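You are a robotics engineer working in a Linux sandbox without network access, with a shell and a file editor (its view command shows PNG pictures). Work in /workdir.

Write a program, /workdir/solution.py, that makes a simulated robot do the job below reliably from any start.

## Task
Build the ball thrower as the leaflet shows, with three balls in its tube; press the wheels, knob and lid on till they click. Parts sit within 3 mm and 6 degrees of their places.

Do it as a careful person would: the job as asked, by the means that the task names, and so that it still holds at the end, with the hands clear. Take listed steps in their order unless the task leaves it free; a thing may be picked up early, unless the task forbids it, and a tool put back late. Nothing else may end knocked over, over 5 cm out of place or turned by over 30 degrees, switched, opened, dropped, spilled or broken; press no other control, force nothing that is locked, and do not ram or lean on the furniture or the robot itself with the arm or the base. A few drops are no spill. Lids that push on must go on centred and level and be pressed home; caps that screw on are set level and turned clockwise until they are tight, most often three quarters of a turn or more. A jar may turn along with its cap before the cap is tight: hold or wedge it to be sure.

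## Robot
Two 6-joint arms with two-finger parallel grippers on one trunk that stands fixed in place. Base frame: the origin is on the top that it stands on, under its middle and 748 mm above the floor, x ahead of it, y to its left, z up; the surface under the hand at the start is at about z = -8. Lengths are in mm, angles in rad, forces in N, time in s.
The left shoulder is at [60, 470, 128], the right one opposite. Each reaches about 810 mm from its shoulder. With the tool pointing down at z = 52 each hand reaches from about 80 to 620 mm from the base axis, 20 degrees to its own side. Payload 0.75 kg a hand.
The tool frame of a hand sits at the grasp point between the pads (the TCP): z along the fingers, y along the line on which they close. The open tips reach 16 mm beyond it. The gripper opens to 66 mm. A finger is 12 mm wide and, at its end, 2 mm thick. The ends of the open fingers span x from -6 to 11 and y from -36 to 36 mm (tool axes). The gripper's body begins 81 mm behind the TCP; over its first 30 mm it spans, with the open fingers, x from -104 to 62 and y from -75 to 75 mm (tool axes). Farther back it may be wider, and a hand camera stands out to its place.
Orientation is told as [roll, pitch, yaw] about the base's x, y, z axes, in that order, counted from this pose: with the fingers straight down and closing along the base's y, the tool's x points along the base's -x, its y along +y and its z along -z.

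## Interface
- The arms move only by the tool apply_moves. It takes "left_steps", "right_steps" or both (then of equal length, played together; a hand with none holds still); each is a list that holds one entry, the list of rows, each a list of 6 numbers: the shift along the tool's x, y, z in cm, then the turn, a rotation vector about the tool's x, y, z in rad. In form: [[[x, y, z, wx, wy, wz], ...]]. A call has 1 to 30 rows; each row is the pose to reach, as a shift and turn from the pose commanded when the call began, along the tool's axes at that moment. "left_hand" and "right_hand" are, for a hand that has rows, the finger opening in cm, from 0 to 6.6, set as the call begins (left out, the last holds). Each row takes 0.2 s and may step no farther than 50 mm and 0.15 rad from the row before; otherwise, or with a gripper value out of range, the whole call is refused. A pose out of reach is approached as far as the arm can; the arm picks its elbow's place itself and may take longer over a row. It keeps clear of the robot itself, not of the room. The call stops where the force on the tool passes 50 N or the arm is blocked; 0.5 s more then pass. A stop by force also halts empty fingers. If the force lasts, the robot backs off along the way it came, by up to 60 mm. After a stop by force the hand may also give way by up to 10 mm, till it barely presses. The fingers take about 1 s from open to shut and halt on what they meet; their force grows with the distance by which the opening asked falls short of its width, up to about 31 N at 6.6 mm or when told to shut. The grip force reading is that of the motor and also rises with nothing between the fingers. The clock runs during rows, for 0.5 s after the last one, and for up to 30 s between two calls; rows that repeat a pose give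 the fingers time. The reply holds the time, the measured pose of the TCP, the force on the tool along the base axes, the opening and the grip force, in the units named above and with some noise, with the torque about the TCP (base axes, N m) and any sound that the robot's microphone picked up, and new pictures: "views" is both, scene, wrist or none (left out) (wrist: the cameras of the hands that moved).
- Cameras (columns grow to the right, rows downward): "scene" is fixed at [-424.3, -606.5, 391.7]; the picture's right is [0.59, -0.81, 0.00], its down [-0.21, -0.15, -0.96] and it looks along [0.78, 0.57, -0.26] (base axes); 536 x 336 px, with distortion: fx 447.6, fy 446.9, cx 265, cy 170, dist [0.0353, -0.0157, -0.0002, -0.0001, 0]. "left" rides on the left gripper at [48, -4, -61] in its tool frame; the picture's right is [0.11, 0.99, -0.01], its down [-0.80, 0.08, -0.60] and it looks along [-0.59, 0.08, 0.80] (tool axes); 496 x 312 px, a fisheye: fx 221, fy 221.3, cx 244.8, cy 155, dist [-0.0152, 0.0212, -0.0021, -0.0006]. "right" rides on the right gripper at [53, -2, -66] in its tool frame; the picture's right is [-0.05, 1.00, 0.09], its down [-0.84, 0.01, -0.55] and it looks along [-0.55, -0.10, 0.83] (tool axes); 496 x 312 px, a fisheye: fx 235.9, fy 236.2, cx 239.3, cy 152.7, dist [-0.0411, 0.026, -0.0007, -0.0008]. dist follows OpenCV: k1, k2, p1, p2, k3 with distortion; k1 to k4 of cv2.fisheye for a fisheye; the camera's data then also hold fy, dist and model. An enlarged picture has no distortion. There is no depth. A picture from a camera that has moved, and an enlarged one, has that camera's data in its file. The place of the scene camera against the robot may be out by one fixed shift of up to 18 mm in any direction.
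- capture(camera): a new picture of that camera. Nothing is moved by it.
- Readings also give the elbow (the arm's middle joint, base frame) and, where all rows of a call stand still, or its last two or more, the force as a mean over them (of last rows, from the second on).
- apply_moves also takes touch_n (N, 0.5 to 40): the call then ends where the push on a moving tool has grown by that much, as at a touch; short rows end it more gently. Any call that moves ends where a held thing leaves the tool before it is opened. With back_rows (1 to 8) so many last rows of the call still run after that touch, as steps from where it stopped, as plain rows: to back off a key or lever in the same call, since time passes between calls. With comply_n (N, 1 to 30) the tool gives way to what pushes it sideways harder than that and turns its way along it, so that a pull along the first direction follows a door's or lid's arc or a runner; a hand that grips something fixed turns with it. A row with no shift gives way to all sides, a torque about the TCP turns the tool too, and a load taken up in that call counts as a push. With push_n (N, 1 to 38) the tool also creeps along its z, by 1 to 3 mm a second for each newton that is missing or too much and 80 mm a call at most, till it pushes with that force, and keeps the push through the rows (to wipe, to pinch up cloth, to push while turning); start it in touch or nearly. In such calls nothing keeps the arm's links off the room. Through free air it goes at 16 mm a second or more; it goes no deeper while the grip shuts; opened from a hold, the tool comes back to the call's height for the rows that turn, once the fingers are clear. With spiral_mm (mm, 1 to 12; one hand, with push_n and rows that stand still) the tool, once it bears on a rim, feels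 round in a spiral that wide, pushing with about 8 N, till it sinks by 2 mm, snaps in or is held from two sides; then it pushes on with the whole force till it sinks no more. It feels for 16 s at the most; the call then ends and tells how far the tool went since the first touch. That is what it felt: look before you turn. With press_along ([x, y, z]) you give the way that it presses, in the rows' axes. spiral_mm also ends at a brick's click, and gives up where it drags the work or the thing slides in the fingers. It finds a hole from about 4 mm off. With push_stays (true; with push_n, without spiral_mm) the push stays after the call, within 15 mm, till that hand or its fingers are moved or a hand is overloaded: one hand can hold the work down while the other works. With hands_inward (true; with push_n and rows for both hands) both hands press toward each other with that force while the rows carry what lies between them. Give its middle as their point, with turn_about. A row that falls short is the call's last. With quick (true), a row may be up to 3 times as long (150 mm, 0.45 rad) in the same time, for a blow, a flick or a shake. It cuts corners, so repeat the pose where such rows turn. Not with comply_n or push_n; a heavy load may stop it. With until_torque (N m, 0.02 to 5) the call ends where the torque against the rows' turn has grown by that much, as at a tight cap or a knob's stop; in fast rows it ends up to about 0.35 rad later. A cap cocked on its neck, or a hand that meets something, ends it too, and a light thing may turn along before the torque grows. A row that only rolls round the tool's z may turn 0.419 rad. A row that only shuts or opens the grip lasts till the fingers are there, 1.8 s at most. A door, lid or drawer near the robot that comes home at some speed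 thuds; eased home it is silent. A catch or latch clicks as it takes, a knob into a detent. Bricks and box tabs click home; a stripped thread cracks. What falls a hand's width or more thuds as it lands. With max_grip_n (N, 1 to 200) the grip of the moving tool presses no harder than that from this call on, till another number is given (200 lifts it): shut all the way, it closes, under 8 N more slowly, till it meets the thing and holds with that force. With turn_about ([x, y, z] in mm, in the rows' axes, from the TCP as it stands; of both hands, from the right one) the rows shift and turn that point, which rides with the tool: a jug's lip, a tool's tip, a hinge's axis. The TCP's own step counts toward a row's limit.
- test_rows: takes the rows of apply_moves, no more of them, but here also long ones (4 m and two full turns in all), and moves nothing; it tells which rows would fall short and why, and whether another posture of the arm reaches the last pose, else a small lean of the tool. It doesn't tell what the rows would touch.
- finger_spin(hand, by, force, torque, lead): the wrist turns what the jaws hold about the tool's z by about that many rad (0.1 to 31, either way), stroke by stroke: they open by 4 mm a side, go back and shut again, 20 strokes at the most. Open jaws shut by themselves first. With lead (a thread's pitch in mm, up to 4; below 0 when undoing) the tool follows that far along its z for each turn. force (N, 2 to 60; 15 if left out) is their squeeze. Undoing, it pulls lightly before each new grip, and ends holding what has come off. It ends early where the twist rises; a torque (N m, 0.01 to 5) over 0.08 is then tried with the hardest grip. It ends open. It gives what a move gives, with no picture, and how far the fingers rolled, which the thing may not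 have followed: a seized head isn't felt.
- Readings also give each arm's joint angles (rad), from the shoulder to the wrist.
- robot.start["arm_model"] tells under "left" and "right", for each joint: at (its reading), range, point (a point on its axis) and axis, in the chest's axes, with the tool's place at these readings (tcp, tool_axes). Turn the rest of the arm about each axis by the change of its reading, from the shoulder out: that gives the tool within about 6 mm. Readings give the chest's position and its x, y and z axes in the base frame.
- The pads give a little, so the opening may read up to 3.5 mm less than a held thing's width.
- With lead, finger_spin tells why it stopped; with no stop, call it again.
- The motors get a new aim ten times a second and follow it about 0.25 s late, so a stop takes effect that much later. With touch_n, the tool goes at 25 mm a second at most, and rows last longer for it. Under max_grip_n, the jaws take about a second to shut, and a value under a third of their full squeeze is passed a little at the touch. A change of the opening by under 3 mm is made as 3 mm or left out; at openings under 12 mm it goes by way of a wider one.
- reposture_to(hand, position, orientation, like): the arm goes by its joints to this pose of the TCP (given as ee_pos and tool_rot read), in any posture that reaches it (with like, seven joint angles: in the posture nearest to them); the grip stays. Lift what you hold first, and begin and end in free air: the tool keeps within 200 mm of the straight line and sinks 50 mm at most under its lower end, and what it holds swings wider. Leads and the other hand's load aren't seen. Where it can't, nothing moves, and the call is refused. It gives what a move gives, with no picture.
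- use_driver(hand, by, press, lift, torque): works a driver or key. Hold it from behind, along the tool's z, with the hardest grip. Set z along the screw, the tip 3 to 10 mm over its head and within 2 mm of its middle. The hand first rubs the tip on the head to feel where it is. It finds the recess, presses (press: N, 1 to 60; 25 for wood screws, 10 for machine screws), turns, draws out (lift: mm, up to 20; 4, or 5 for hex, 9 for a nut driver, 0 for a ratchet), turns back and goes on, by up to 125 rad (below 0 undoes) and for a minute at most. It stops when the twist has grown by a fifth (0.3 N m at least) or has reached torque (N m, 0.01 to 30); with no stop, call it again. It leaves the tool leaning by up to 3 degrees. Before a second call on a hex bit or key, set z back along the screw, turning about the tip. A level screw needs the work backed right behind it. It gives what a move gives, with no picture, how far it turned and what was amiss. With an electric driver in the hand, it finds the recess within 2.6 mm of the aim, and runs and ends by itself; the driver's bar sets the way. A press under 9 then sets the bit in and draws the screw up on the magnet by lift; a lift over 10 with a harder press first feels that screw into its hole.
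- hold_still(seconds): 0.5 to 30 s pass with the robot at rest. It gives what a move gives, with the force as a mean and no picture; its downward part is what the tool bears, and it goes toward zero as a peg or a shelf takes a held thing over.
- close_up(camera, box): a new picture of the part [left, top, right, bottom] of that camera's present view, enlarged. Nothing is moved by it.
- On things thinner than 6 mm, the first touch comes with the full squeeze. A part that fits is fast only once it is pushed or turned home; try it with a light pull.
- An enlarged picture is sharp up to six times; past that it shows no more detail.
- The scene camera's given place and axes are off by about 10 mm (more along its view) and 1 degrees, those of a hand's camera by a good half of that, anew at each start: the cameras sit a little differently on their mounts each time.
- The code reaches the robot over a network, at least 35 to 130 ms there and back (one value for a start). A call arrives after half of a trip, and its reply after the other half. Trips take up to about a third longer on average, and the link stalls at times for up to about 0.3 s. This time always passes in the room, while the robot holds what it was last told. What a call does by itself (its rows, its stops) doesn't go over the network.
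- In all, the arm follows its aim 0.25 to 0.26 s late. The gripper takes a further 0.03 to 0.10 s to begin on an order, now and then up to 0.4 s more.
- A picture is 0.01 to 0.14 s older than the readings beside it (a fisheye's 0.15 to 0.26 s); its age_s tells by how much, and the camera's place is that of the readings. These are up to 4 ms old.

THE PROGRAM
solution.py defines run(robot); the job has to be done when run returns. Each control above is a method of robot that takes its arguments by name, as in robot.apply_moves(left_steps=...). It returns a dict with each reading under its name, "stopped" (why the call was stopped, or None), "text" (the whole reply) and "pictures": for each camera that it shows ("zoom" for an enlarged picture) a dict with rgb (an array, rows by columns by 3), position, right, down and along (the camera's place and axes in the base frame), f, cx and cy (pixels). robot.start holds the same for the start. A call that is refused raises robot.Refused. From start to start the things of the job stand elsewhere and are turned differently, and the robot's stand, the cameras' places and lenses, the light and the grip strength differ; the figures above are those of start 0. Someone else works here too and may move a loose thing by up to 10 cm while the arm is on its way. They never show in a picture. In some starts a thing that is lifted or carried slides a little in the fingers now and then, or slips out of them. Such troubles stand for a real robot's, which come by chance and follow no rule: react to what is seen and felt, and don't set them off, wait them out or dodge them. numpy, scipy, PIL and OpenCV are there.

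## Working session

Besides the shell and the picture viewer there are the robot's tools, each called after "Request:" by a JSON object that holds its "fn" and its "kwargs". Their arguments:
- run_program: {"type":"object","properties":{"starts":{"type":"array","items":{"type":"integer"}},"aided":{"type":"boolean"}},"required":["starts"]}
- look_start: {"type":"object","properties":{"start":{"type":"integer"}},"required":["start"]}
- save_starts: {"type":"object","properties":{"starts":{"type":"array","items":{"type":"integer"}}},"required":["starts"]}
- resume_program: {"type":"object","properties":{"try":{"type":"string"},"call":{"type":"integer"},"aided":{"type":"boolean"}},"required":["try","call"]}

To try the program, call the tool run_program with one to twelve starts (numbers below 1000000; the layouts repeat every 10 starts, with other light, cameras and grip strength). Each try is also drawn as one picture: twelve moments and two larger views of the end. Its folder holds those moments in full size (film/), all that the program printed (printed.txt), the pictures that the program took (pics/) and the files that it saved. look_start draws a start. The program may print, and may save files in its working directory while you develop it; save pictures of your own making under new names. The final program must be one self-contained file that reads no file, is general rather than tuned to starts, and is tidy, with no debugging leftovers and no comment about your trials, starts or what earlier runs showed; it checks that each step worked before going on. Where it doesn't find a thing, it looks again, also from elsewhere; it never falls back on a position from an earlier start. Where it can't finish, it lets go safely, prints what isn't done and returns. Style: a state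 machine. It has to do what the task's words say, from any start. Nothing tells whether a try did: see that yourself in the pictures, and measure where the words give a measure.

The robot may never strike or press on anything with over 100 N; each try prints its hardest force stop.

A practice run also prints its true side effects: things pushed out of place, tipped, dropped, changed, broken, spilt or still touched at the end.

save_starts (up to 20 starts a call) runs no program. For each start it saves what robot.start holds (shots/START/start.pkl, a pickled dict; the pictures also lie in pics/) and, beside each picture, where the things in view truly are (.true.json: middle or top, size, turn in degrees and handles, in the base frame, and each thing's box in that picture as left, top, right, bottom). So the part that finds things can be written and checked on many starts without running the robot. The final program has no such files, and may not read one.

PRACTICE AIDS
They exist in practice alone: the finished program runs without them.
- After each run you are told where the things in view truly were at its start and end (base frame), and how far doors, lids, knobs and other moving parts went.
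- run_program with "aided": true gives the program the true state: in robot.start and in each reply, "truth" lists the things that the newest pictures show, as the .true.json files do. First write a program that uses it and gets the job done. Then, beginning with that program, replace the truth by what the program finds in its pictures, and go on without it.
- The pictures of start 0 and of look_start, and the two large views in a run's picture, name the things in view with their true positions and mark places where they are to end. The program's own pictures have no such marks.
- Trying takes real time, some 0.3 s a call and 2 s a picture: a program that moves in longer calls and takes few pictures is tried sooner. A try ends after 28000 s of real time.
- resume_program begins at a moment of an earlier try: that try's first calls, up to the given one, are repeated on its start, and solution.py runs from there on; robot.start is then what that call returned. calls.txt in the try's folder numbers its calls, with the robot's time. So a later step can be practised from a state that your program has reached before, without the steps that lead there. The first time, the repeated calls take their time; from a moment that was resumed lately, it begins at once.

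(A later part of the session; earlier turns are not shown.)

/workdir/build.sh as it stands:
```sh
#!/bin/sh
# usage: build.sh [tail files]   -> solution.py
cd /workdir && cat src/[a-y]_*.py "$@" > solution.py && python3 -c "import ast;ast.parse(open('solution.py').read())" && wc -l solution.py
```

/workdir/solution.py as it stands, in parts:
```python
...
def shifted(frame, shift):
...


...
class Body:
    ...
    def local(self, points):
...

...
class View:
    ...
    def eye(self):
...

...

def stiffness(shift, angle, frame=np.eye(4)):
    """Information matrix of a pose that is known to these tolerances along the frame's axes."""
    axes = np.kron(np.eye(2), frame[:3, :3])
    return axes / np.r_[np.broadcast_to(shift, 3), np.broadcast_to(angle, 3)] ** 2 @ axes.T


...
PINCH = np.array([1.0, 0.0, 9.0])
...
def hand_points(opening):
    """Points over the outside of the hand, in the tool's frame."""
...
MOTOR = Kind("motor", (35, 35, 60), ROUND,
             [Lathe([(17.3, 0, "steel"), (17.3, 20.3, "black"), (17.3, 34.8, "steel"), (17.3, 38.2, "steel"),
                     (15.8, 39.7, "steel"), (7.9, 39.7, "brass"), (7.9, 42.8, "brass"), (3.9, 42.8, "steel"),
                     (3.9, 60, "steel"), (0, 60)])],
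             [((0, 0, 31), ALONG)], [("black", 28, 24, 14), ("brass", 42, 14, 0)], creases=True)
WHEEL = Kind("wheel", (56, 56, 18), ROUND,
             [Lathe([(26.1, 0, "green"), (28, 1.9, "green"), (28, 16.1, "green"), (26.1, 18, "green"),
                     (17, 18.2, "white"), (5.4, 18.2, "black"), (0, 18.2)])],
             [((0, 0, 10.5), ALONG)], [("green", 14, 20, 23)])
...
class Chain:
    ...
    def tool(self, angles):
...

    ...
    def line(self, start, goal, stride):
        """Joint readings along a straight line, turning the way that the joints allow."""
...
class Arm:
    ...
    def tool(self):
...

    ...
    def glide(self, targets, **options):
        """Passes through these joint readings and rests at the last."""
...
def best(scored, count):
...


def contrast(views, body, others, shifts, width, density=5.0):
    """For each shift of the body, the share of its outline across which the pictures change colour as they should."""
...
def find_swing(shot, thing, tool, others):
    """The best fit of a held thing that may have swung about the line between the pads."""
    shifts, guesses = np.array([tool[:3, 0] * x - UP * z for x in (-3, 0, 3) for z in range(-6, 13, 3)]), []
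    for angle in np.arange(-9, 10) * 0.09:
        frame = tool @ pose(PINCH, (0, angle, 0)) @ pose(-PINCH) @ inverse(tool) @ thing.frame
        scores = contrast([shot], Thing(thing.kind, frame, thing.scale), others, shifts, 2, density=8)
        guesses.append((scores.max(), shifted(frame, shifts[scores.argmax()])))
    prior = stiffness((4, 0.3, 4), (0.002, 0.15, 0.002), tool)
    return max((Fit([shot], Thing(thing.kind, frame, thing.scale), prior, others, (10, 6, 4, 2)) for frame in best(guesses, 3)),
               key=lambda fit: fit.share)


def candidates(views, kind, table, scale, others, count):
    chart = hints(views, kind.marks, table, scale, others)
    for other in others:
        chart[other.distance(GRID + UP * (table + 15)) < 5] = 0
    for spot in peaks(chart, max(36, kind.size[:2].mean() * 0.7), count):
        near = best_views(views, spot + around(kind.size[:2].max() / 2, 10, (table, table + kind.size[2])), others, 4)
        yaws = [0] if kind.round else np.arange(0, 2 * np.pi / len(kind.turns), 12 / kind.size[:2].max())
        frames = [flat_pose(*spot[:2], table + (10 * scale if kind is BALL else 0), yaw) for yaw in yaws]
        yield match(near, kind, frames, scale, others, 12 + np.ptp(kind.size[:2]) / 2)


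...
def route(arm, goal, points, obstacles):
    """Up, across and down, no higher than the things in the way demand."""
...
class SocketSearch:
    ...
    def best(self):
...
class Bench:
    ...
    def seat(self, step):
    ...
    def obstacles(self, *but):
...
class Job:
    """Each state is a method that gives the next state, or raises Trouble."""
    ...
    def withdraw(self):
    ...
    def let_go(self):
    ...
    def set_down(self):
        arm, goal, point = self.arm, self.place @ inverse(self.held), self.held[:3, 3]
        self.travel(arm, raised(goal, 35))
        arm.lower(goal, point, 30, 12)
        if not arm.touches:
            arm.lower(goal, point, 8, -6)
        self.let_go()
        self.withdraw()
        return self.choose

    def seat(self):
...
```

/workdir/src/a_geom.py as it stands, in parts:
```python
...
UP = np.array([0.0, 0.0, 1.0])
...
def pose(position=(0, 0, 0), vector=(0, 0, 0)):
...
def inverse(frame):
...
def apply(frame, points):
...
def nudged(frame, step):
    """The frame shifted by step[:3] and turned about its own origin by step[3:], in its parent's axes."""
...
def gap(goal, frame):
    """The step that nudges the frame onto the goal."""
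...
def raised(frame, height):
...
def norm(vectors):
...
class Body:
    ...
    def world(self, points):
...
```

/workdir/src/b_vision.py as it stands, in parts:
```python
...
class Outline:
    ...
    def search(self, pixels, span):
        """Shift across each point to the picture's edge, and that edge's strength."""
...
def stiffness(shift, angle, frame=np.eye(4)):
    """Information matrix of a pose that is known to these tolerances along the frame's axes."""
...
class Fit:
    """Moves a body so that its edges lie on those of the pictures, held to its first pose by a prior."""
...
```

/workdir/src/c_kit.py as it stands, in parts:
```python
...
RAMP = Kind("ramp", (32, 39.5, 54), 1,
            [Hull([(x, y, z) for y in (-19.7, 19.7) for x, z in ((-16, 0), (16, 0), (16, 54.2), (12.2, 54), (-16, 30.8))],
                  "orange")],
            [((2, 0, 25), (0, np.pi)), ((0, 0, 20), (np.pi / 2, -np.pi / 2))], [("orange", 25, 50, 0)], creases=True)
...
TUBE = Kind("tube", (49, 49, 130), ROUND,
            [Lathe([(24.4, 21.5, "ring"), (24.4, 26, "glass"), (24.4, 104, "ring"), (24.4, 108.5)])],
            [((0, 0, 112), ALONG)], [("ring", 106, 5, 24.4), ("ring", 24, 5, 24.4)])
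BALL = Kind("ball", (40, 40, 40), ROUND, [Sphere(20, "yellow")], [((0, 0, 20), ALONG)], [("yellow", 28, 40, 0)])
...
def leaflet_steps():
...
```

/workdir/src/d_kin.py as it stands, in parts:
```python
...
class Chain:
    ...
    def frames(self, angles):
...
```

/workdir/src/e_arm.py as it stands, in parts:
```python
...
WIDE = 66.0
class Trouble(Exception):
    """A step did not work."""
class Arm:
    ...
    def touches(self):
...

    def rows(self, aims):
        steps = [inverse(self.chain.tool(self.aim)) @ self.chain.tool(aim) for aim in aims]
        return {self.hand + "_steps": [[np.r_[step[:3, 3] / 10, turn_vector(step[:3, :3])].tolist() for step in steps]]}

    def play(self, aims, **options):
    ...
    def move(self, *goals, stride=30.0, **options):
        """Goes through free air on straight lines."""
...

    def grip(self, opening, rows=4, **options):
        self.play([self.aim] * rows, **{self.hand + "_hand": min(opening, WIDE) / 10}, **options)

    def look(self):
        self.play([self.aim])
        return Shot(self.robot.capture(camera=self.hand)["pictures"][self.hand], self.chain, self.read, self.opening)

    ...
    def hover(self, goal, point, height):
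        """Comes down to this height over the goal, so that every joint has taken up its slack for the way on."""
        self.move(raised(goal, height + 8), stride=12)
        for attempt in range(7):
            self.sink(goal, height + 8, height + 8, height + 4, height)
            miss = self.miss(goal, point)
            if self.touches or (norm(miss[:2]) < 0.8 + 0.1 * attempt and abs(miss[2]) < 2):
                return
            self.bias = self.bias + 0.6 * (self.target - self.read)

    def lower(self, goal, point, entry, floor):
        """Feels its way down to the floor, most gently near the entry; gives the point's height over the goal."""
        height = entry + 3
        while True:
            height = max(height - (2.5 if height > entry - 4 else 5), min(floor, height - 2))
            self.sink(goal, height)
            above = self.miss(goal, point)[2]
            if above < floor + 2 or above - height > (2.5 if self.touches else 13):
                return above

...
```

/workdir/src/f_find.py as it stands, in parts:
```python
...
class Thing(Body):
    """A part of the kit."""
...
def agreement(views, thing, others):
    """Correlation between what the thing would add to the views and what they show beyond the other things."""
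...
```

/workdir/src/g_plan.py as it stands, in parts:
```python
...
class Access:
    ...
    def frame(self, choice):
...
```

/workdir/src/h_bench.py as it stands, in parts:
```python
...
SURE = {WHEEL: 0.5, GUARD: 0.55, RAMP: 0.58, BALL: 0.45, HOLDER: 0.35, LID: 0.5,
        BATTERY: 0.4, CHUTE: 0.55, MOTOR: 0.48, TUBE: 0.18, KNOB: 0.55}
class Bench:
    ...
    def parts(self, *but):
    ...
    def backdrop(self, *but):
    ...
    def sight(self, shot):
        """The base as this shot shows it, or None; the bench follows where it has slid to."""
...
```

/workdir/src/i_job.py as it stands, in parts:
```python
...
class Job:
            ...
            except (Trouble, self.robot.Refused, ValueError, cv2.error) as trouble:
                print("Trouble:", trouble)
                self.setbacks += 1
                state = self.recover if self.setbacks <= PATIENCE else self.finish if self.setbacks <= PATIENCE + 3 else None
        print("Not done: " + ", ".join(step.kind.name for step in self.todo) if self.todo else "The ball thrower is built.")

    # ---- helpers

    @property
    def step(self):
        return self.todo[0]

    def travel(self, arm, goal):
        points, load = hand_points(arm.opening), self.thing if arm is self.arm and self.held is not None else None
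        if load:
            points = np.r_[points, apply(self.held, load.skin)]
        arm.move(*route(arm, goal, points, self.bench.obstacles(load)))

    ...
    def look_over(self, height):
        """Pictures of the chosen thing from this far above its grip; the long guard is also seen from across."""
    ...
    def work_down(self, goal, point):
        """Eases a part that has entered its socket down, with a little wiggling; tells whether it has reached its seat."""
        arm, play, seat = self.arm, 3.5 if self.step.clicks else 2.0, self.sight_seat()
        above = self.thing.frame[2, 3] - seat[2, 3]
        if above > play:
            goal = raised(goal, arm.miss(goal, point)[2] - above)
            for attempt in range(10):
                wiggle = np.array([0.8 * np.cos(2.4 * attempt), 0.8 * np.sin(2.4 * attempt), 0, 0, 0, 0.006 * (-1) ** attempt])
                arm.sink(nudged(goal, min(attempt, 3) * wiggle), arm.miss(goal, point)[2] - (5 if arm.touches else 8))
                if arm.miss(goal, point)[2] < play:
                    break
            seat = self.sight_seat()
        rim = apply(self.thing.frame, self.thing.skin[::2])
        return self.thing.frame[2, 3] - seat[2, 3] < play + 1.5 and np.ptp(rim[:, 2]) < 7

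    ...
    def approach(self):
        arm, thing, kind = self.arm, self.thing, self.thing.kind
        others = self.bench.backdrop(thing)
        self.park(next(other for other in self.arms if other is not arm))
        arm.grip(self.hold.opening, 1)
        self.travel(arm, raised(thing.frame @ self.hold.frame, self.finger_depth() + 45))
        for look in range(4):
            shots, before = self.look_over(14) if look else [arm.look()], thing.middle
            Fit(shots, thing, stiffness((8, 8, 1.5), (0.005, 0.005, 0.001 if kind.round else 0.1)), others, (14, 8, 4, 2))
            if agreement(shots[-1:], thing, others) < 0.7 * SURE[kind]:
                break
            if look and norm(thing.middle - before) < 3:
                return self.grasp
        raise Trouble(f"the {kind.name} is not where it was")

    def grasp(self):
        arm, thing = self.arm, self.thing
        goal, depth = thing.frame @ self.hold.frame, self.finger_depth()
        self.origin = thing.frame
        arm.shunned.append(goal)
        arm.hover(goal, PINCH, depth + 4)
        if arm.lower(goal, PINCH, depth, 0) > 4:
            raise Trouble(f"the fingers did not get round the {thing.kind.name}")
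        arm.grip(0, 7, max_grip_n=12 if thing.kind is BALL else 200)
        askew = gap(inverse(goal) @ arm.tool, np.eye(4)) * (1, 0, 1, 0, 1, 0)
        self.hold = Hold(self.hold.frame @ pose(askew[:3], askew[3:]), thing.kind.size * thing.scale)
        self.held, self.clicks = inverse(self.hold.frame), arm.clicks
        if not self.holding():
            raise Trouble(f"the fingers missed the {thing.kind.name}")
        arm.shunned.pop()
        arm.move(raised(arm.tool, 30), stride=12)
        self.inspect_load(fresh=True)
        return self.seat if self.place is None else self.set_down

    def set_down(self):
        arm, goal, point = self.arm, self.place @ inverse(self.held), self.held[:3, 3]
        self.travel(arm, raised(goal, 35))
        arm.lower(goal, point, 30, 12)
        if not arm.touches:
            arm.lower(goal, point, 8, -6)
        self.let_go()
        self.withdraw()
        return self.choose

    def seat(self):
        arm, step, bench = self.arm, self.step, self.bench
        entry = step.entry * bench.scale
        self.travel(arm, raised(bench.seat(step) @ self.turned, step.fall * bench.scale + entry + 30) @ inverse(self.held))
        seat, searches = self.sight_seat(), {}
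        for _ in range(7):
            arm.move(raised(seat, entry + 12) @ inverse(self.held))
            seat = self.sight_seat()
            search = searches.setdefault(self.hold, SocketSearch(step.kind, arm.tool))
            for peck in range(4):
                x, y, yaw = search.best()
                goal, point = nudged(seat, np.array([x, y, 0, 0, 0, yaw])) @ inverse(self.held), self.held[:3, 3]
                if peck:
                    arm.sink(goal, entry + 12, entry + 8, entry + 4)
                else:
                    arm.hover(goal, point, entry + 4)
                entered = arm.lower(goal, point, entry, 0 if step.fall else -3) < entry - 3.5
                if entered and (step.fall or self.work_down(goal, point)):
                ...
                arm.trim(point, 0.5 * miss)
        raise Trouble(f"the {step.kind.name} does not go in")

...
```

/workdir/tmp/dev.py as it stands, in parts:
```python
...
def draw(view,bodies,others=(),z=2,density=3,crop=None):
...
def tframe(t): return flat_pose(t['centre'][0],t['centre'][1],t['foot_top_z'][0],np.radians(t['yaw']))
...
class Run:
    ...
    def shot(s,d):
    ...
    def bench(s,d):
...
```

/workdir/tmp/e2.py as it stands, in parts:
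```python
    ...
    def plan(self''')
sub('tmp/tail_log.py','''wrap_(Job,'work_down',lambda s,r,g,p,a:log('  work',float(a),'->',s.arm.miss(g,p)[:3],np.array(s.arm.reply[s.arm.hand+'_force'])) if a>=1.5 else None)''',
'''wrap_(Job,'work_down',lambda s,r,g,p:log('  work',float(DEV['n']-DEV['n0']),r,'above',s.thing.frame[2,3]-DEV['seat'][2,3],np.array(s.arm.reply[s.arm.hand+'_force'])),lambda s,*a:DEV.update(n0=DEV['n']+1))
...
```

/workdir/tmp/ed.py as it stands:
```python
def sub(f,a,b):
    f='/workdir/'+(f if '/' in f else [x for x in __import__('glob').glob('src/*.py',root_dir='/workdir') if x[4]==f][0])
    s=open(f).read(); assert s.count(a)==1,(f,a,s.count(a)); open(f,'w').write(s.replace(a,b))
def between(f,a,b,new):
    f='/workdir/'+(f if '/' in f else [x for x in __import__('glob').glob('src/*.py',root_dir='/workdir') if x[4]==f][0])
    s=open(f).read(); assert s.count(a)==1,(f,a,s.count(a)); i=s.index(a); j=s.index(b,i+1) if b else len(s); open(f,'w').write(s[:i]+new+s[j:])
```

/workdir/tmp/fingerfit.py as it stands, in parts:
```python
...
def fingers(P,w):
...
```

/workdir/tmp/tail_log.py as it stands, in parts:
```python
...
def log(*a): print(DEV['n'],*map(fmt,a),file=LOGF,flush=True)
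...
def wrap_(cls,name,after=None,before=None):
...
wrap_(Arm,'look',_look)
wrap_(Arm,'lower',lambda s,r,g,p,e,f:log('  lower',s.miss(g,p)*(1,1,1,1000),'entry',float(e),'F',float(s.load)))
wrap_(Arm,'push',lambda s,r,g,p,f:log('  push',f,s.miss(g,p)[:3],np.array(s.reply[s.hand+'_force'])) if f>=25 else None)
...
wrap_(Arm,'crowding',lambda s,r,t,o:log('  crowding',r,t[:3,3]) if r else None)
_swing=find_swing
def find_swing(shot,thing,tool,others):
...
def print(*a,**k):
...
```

View /workdir/tmp/m.png

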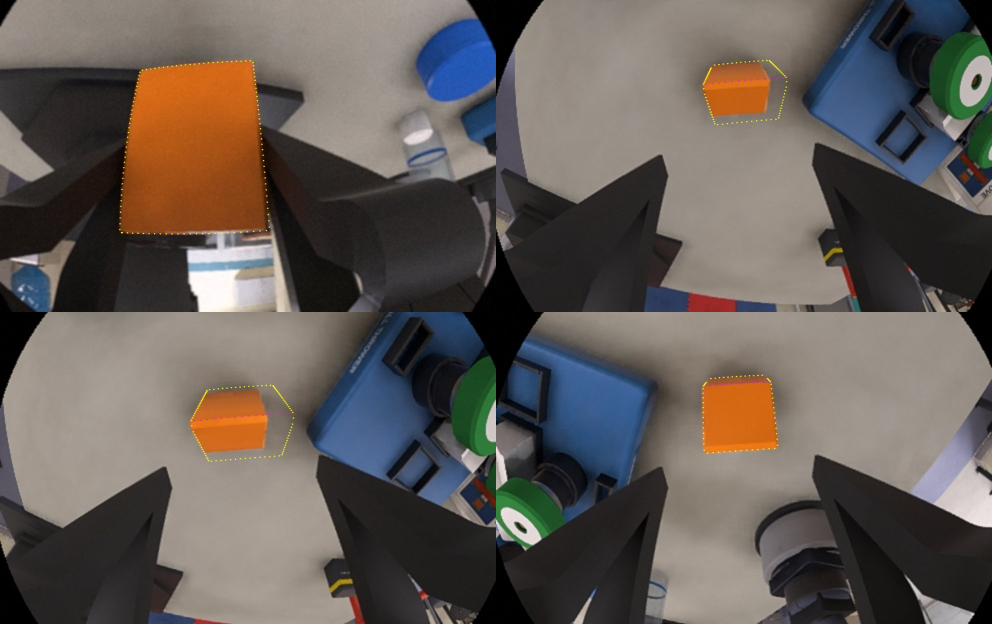

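```bash
cd /workdir/tmp; cat > lid1.py <<'E'
from dev import *
import re
ims=[]
for n in sorted(glob.glob('/workdir/runs/01[56]_*')):
    m=re.search(r'SEATED lid tool (\[[^]]*\])',open(n+'/log.txt').read())
    if not m: continue
    R=Run(os.path.basename(n));D=[d for d in R.S if d['done']==13 and d['state']=='seat'];C=[d for d in R.S if d['done']==12 and d['state']=='check'];line=n[-2:]+' '+m.group(1)
    for d in C[-1:]+D[:2]:
        b,th=R.bench(d);v=R.shot(d);T=v.fingers[0].frame
        if d['held'] is not None: th.frame=T@d['held']
        else: b.loose.remove(th);b.fitted=leaflet_steps()[:13]
        base=b.sight(v);seat=base.frame@pose(np.array([-88,0,108])*b.scale);t=Thing(TUBE,seat,b.scale)
        others=[base]+[p for p in b.parts() if p.kind is not TUBE]
        f=Fit([v],t,stiffness((1,1,0.3),(0.02,0.02,0.001)),others,(10,6,3,2),density=3)
        e=T[:3,:3].T@(t.world(UP*130)-apply(seat,UP*130*b.scale));line+=' | %.1f %.1f (%.2f %d)'%(e[0],e[1],f.share,f.count)
        if n[-2:]=='44': ims.append(draw(v,[t],others,z=1.3))
    print(line)
cv2.imwrite('m.png',np.hstack([i[:,120:520] for i in ims]))
E
python3 lid1.py
```

```text
30 [.0 .4 -.8] | 1.3 -0.7 (0.67 32) | 0.7 -0.2 (0.82 32) | 0.9 -0.1 (0.82 33)
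31 [1.0 -.3 -1.3] | 2.0 0.6 (0.58 25) | 1.3 0.2 (0.80 28) | 1.4 0.5 (0.85 34)
32 [-.2 -.1 -1.2] | -0.1 0.2 (0.69 22) | 1.3 0.1 (0.76 22) | 1.4 -0.1 (0.80 24)
34 [1.4 -.7 -1.8] | 1.2 -0.3 (0.69 24) | 1.0 1.2 (0.77 23) | 1.1 -1.2 (0.68 21)
36 [-.3 .8 -1.0] | 0.9 1.0 (0.77 44) | 0.7 0.4 (0.81 48) | 0.9 0.6 (0.81 46)
38 [.5 1.2 -1.1] | 1.7 -0.3 (0.67 36) | 2.1 -0.1 (0.85 35) | 2.2 0.0 (0.84 37)
40 [.8 .2 -1.8] | 1.4 -0.2 (0.50 22) | 0.3 0.4 (0.53 10) | 0.7 -0.3 (0.50 10)
41 [.7 .2 -1.1] | 2.0 0.9 (0.57 24) | 1.0 0.2 (0.78 21) | 1.4 0.3 (0.89 24)
42 [-1.0 .5 -2.3] | 0.5 0.5 (0.76 39) | 1.3 1.0 (0.77 30) | 1.0 0.4 (0.78 32)
44 [.7 -3.9 -2.3] | 0.6 0.5 (0.72 31) | 4.9 -0.1 (1.00 8) | 2.5 0.8 (0.62 8)
45 [-.7 .4 -1.4] | 1.6 -0.6 (0.76 50) | 0.2 -0.0 (0.84 47) | 0.2 0.3 (0.81 47)
47 [-1.0 -.0 -1.8] | -0.1 -0.8 (0.41 13) | 0.4 -0.2 (0.55 12) | 0.5 -0.3 (0.52 11)
48 [.3 .3 -1.5] | 2.0 0.3 (0.67 31) | 1.8 0.9 (0.80 24) | 1.7 0.7 (0.87 27)
49 [-.2 .1 -.7] | 2.3 0.6 (0.76 35) | 2.1 0.5 (0.82 36) | 1.8 0.5 (0.85 35)
```

View /workdir/tmp/m.png

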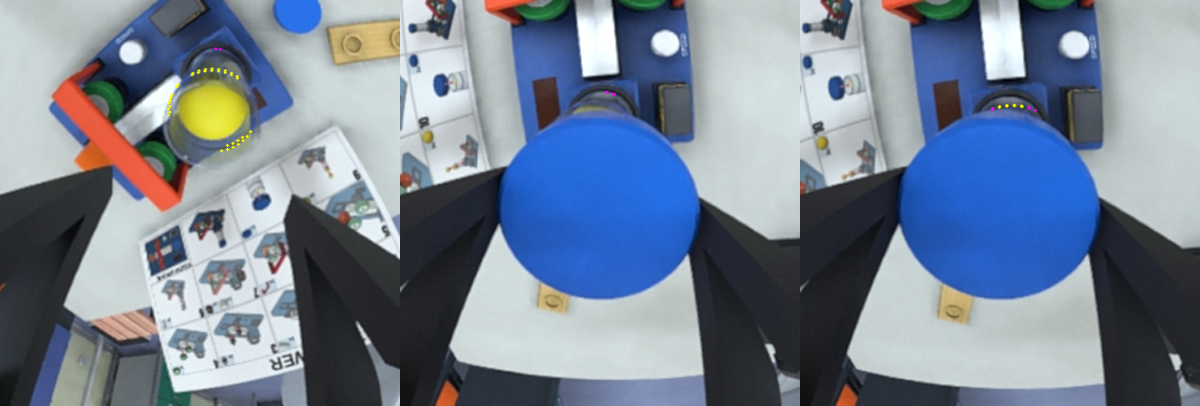

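```bash
cd /workdir; python3 - <<'E'
import glob,re,collections,numpy as np
D=collections.defaultdict(list)
for d in glob.glob('runs/01[56]_*'):
    last=None;first=False
    for l in open(d+'/log.txt'):
        if ' == ' in l: first=True
        m=re.search(r'fit (\w+) \[.*?\] \[.*?\] (\S+) (\d+) agree (\S+)',l)
        if m: last=m
        if ' lower ' in l and first and last: D[last[1]].append((float(last[2]),float(last[4])));first=False;last=None
for k,v in D.items(): v=np.array(v);print(k,np.sort(v[:,0])[:4],np.sort(v[:,1])[:4])
E
cat > tmp/e4.py <<'E'
from ed import *
between('e','    @property\n    def touches','    def rows(','''    def touches(self, force=3.5):
        return self.load > self.idle_load + force

''')
sub('e','if self.touches or (','if self.touches() or (')
sub('e','def lower(self, goal, point, entry, floor):','def lower(self, goal, point, entry, floor, force=3.5):')
sub('e','(2.5 if self.touches else 13)','(2.5 if self.touches(force) else 24)')
between('e','    def grip(','    def look(','''    def grip(self, opening, rows=4, force=200):
        self.play([self.aim] * rows, max_grip_n=force, **{self.hand + "_hand": min(opening, WIDE) / 10})

''')
sub('i','(5 if arm.touches else 8)','(5 if arm.touches() else 9)')
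sub('i','''        arm.grip(0, 7, max_grip_n=12 if thing.kind is BALL else 200)
''','''        if thing.kind is BALL:
            arm.grip(self.hold.width - 5, 9, force=4)
        else:
            arm.grip(0, 7)
''')
sub('i','''        arm.lower(goal, point, 30, 12)
        if not arm.touches:
            arm.lower(goal, point, 8, -6)
''','''        if arm.lower(goal, point, 30, 8, force=11) < 10:
            arm.lower(goal, point, 5, -8)
''')
sub('i','for _ in range(7):\n            arm.move(raised(seat','for _ in range(9):\n            arm.move(raised(seat')
sub('i','''        raise Trouble(f"the {step.kind.name} does not go in")''','''        arm.shunned.append(seat @ inverse(self.held))
        raise Trouble(f"the {step.kind.name} does not go in")''')
between('i','        for look in range(4):','    def grasp(','''        frames = [nudged(thing.frame, np.r_[0, 0, 0, UP * yaw]) for yaw in ((0,) if kind.round else (0, -0.12, 0.12))]
        score, seen = match([arm.look()], kind, frames, thing.scale, others, 24)
        for _ in range(3 if score > 0.6 * SURE[kind] else 0):
            thing.frame, before = seen.frame, seen.middle
            shots = self.look_over(14)
            fit = Fit(shots, seen, stiffness((8, 8, 1.5), (0.005, 0.005, 0.001 if kind.round else 0.1)), others, (14, 8, 4, 2))
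            if agreement(shots[-1:], seen, others) < 0.7 * SURE[kind]:
                break
            if norm(seen.middle - before) < 3 and fit.share > 0.42:
                thing.frame = seen.frame
                return self.grasp
        raise Trouble(f"the {kind.name} is not where it was")

''')
sub('tmp/tail_log.py',"lambda s,r,g,p,e,f:log('  lower'","lambda s,r,g,p,e,f,**k:log('  lower'")
sub('tmp/tail_log.py',"_swing=find_swing","""_match=match
def match(views,kind,frames,*a,**k):
    DEV['quiet']=True;r=_match(views,kind,frames,*a,**k);DEV['quiet']=False
    if DEV['state']=='approach': log('  match',gap(r[1].frame,frames[0])*(1,1,1,0,0,1000),'%.2f'%r[0])
    return r
_swing=find_swing""")
E
cd tmp && python3 e4.py && cat > m1.py <<'E'
from dev import *
import collections
O=collections.defaultdict(list)
for n in sys.argv[1:]:
    R=Run(n)
    for i,(p,d) in enumerate(zip(R.S,R.S[1:])):
        if d['state']=='approach' and p['state']!='approach':
            nx=R.S[i+2]
            b,th=R.bench(d);k=th.kind;frames=[nudged(th.frame, np.r_[0, 0, 0, UP * yaw]) for yaw in ((0,) if k.round else (0, -0.12, 0.12))]
            s,t=match([R.shot(d)],k,frames,th.scale,b.backdrop(th),24)
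            if nx['state']!='approach': print(n,d['n'],k.name,'gone %.2f'%s,gap(t.frame,th.frame)[:2]);continue
            e=norm(R.bench(nx)[1].middle-t.middle)
            if e>3 or s<0.75*SURE[k]: print(n,d['n'],k.name,'%.2f'%s,'err %.1f'%e)
E
(python3 m1.py 016_start4{0,1,2,3,4} > o1.txt &  python3 m1.py 016_start4{5,6,7,8,9} 015_start3{2,7,8} > o2.txt; wait); cat o1.txt o2.txt
```

```text
chute [0.71 0.78 0.82 0.85] [0.68 0.68 0.78 0.79]
motor [0.62 0.64 0.66 0.68] [0.46 0.46 0.51 0.51]
wheel [0.92 0.97 0.98 1.  ] [0.79 0.82 0.83 0.83]
ramp [0.33 0.89 0.91 0.94] [0.5  0.67 0.69 0.73]
guard [0.96 0.97 0.97 0.97] [0.83 0.84 0.84 0.85]
knob [0.89 0.9  0.93 0.97] [0.75 0.77 0.78 0.8 ]
battery [0.78 0.88 0.9  0.91] [0.56 0.64 0.66 0.67]
tube [0.5  0.55 0.56 0.59] [0.3  0.34 0.36 0.39]
ball [0.3  0.4  0.51 0.9 ] [0.43 0.48 0.66 0.69]
lid [0.77 0.82 0.89 0.92] [0.83 0.84 0.84 0.85]
016_start40 682 ramp 0.53 err 9.7
016_start40 1399 ball gone 0.14 [ 6.69 25.27]
016_start42 209 motor gone -0.05 [15.03 25.  ]
015_start38 76 chute gone 0.32 [21.16 16.06]
```

```bash
cd /workdir/tmp; python3 - <<'E'
from dev import *
R=Run('016_start40');ims=[]
for d in R.S:
    if d['n'] in(682,688):
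        b,th=R.bench(d);v=R.shot(d);t=[t for t in d['truth'] if 'ramp' in t['name']][0];print(t)
        s=Thing(RAMP,tframe(t),b.scale);ims.append(draw(v,[s],crop=300));f=Fit([v],s,stiffness((20,20,20),(.003,.003,.1)),b.backdrop(th),(14,8,4,2));print(gap(s.frame,tframe(t)),f.share,agreement([v],s,b.backdrop(th)),th.frame[:3,3],b.table)
cv2.imwrite('m.png',np.hstack(ims))
E
```

```text
{'name': 'orange ramp', 'centre': [137.0, -110.0, 21.0], 'size': [34.0, 43.0, 58.0], 'yaw': 120.0, 'tilt': 0, 'foot_top_z': [-8.0, 50.0]}
[-2.02 -4.97 -1.3  -0.   -0.   -0.  ] 1.0 0.7793536716930107 [ 134.01 -111.11   22.98] -5.837782506290683
{'name': 'orange ramp', 'centre': [137.0, -110.0, 21.0], 'size': [34.0, 43.0, 58.0], 'yaw': 120.0, 'tilt': 0, 'foot_top_z': [-8.0, 50.0]}
[-1.85 -5.28 -0.51  0.   -0.    0.01] 1.0 0.8208201776393139 [ 136.37 -103.34   21.5 ] -5.837782506290683
```

```bash
cd /workdir/tmp; cat > e5.py <<'E'
from ed import *
sub('i','''        self.let_go()
        self.withdraw()
''','''        self.let_go()
        self.thing.frame = self.place
        self.withdraw()
''')
sub('b','''def stiffness(shift, angle, frame=np.eye(4)):
    """Information matrix of a pose that is known to these tolerances along the frame's axes."""
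    axes = np.kron(np.eye(2), frame[:3, :3])
''','''def stiffness(shift, angle, frame=np.eye(4), lever=np.zeros(3)):
    """Information matrix of a pose that is known to these tolerances along the frame's axes, at the end of a lever."""
    axes = np.kron(np.eye(2), frame[:3, :3])
    axes[3:, :3] = np.cross(lever, frame[:3, :3].T).T
''')
between('f','    shifts, guesses = np.array([tool[:3, 0] * x','def candidates(','''    shifts, guesses, pinch = np.outer(np.arange(-12, 7, 2), UP), [], apply(tool, PINCH)
    for angle in np.arange(-13, 14) * 0.06:
        frame = tool @ pose(PINCH, (0, angle, 0)) @ pose(-PINCH) @ inverse(tool) @ thing.frame
        scores = contrast([shot], Thing(thing.kind, frame, thing.scale), others, shifts, 2, density=8)
        guesses.append((scores.max(), shifted(frame, shifts[scores.argmax()])))
    fits = [Fit([shot], Thing(thing.kind, frame, thing.scale), stiffness((0.4, 0.3, 4), (0.002, 0.15, 0.002), tool, pinch - frame[:3, 3]),
                others, (10, 6, 4, 2)) for frame in best(guesses, 3)]
    return max(fits, key=lambda fit: fit.share)


''')
E
python3 e5.py; cat > tail_drop.py <<'E'

# ======== development only: lets go in mid-carry ========
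DEV['dropped']=set();DEV['rng']=None;DEV.setdefault('limit',2);DEV.setdefault('share',1.0)
_travel=Job.travel;_choose=Job.choose
def travel(s,arm,goal):
    if DEV['rng'] is None: DEV['rng']=np.random.default_rng(int(abs(s.arms[0].chain.offsets.sum())*1e7))
    if DEV['state']!='seat' or s.held is None or id(s.step) in DEV['dropped']: return _travel(s,arm,goal)
    DEV['dropped'].add(id(s.step))
    if DEV['rng'].random()>DEV['share']*{'ball':.4,'motor':.6,'wheel':.6}.get(s.thing.kind.name,1): return _travel(s,arm,goal)
    points=np.r_[hand_points(arm.opening),apply(s.held,s.thing.skin)];goals=tuple(route(arm,goal,points,s.bench.obstacles(s.thing)))
    path=np.vstack([arm.chain.line(a,b,30) for a,b in zip((arm.tool,)+goals,goals)]);k=DEV['rng'].integers(2,len(path)+1)
    arm.target=arm.read;arm.glide(path[:k]);f=arm.tool@s.held
    log('DROP',s.thing.kind.name,f[:3,3],'over base',s.bench.base.local(f[:3,3]),k,len(path))
    arm.glide(path[k-1:k+2],**{arm.hand+'_hand':min(s.hold.width+8,66)/10});arm.grip(0,5)
    raise Trouble('the held thing left the tool')
def choose(s):
    if s.todo and s.setbacks>=DEV['limit']:
        st=s.todo.pop(0);s.setbacks=0;log('SKIP',st.kind.name)
        s.todo=[t for t in s.todo if not(st.kind is TUBE or st.kind is MOTOR and t.kind is WHEEL and t.seat[1]==st.seat[1] or st.kind is BALL and t.kind is BALL)]
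        if DEV.get('surveyed',0)>DEV['n']-6: s.stale=False
    return _choose(s)
wrap_(Job,'survey',lambda s,r:DEV.update(surveyed=DEV['n']))
Job.travel=travel;Job.choose=choose
def _print(*a,**k):
    if 'file' in k: __builtins__['print'](*a,**k) if isinstance(__builtins__,dict) else __builtins__.print(*a,**k)
E
cd .. && ./build.sh tmp/tail_log.py tmp/tail_drop.py && python3 - <<'E'
import os;os.chdir('/tmp');g={};exec(open('/workdir/solution.py').read(),g);g['log']('x');g['print']('hidden');print(open('/tmp/log.txt').read())
import numpy as np
K=g['stiffness']((1,1,1),(1e3,)*3,np.eye(4),np.array([0,0,10.]));w=np.array([0,.1,0]);t=-np.cross(w,[0,0,10]);print(np.r_[t,w]@K@np.r_[t,w])
E
```

```text
1776 solution.py
0 x
0 PRINT  hidden

1.0000000030263579e-08
```

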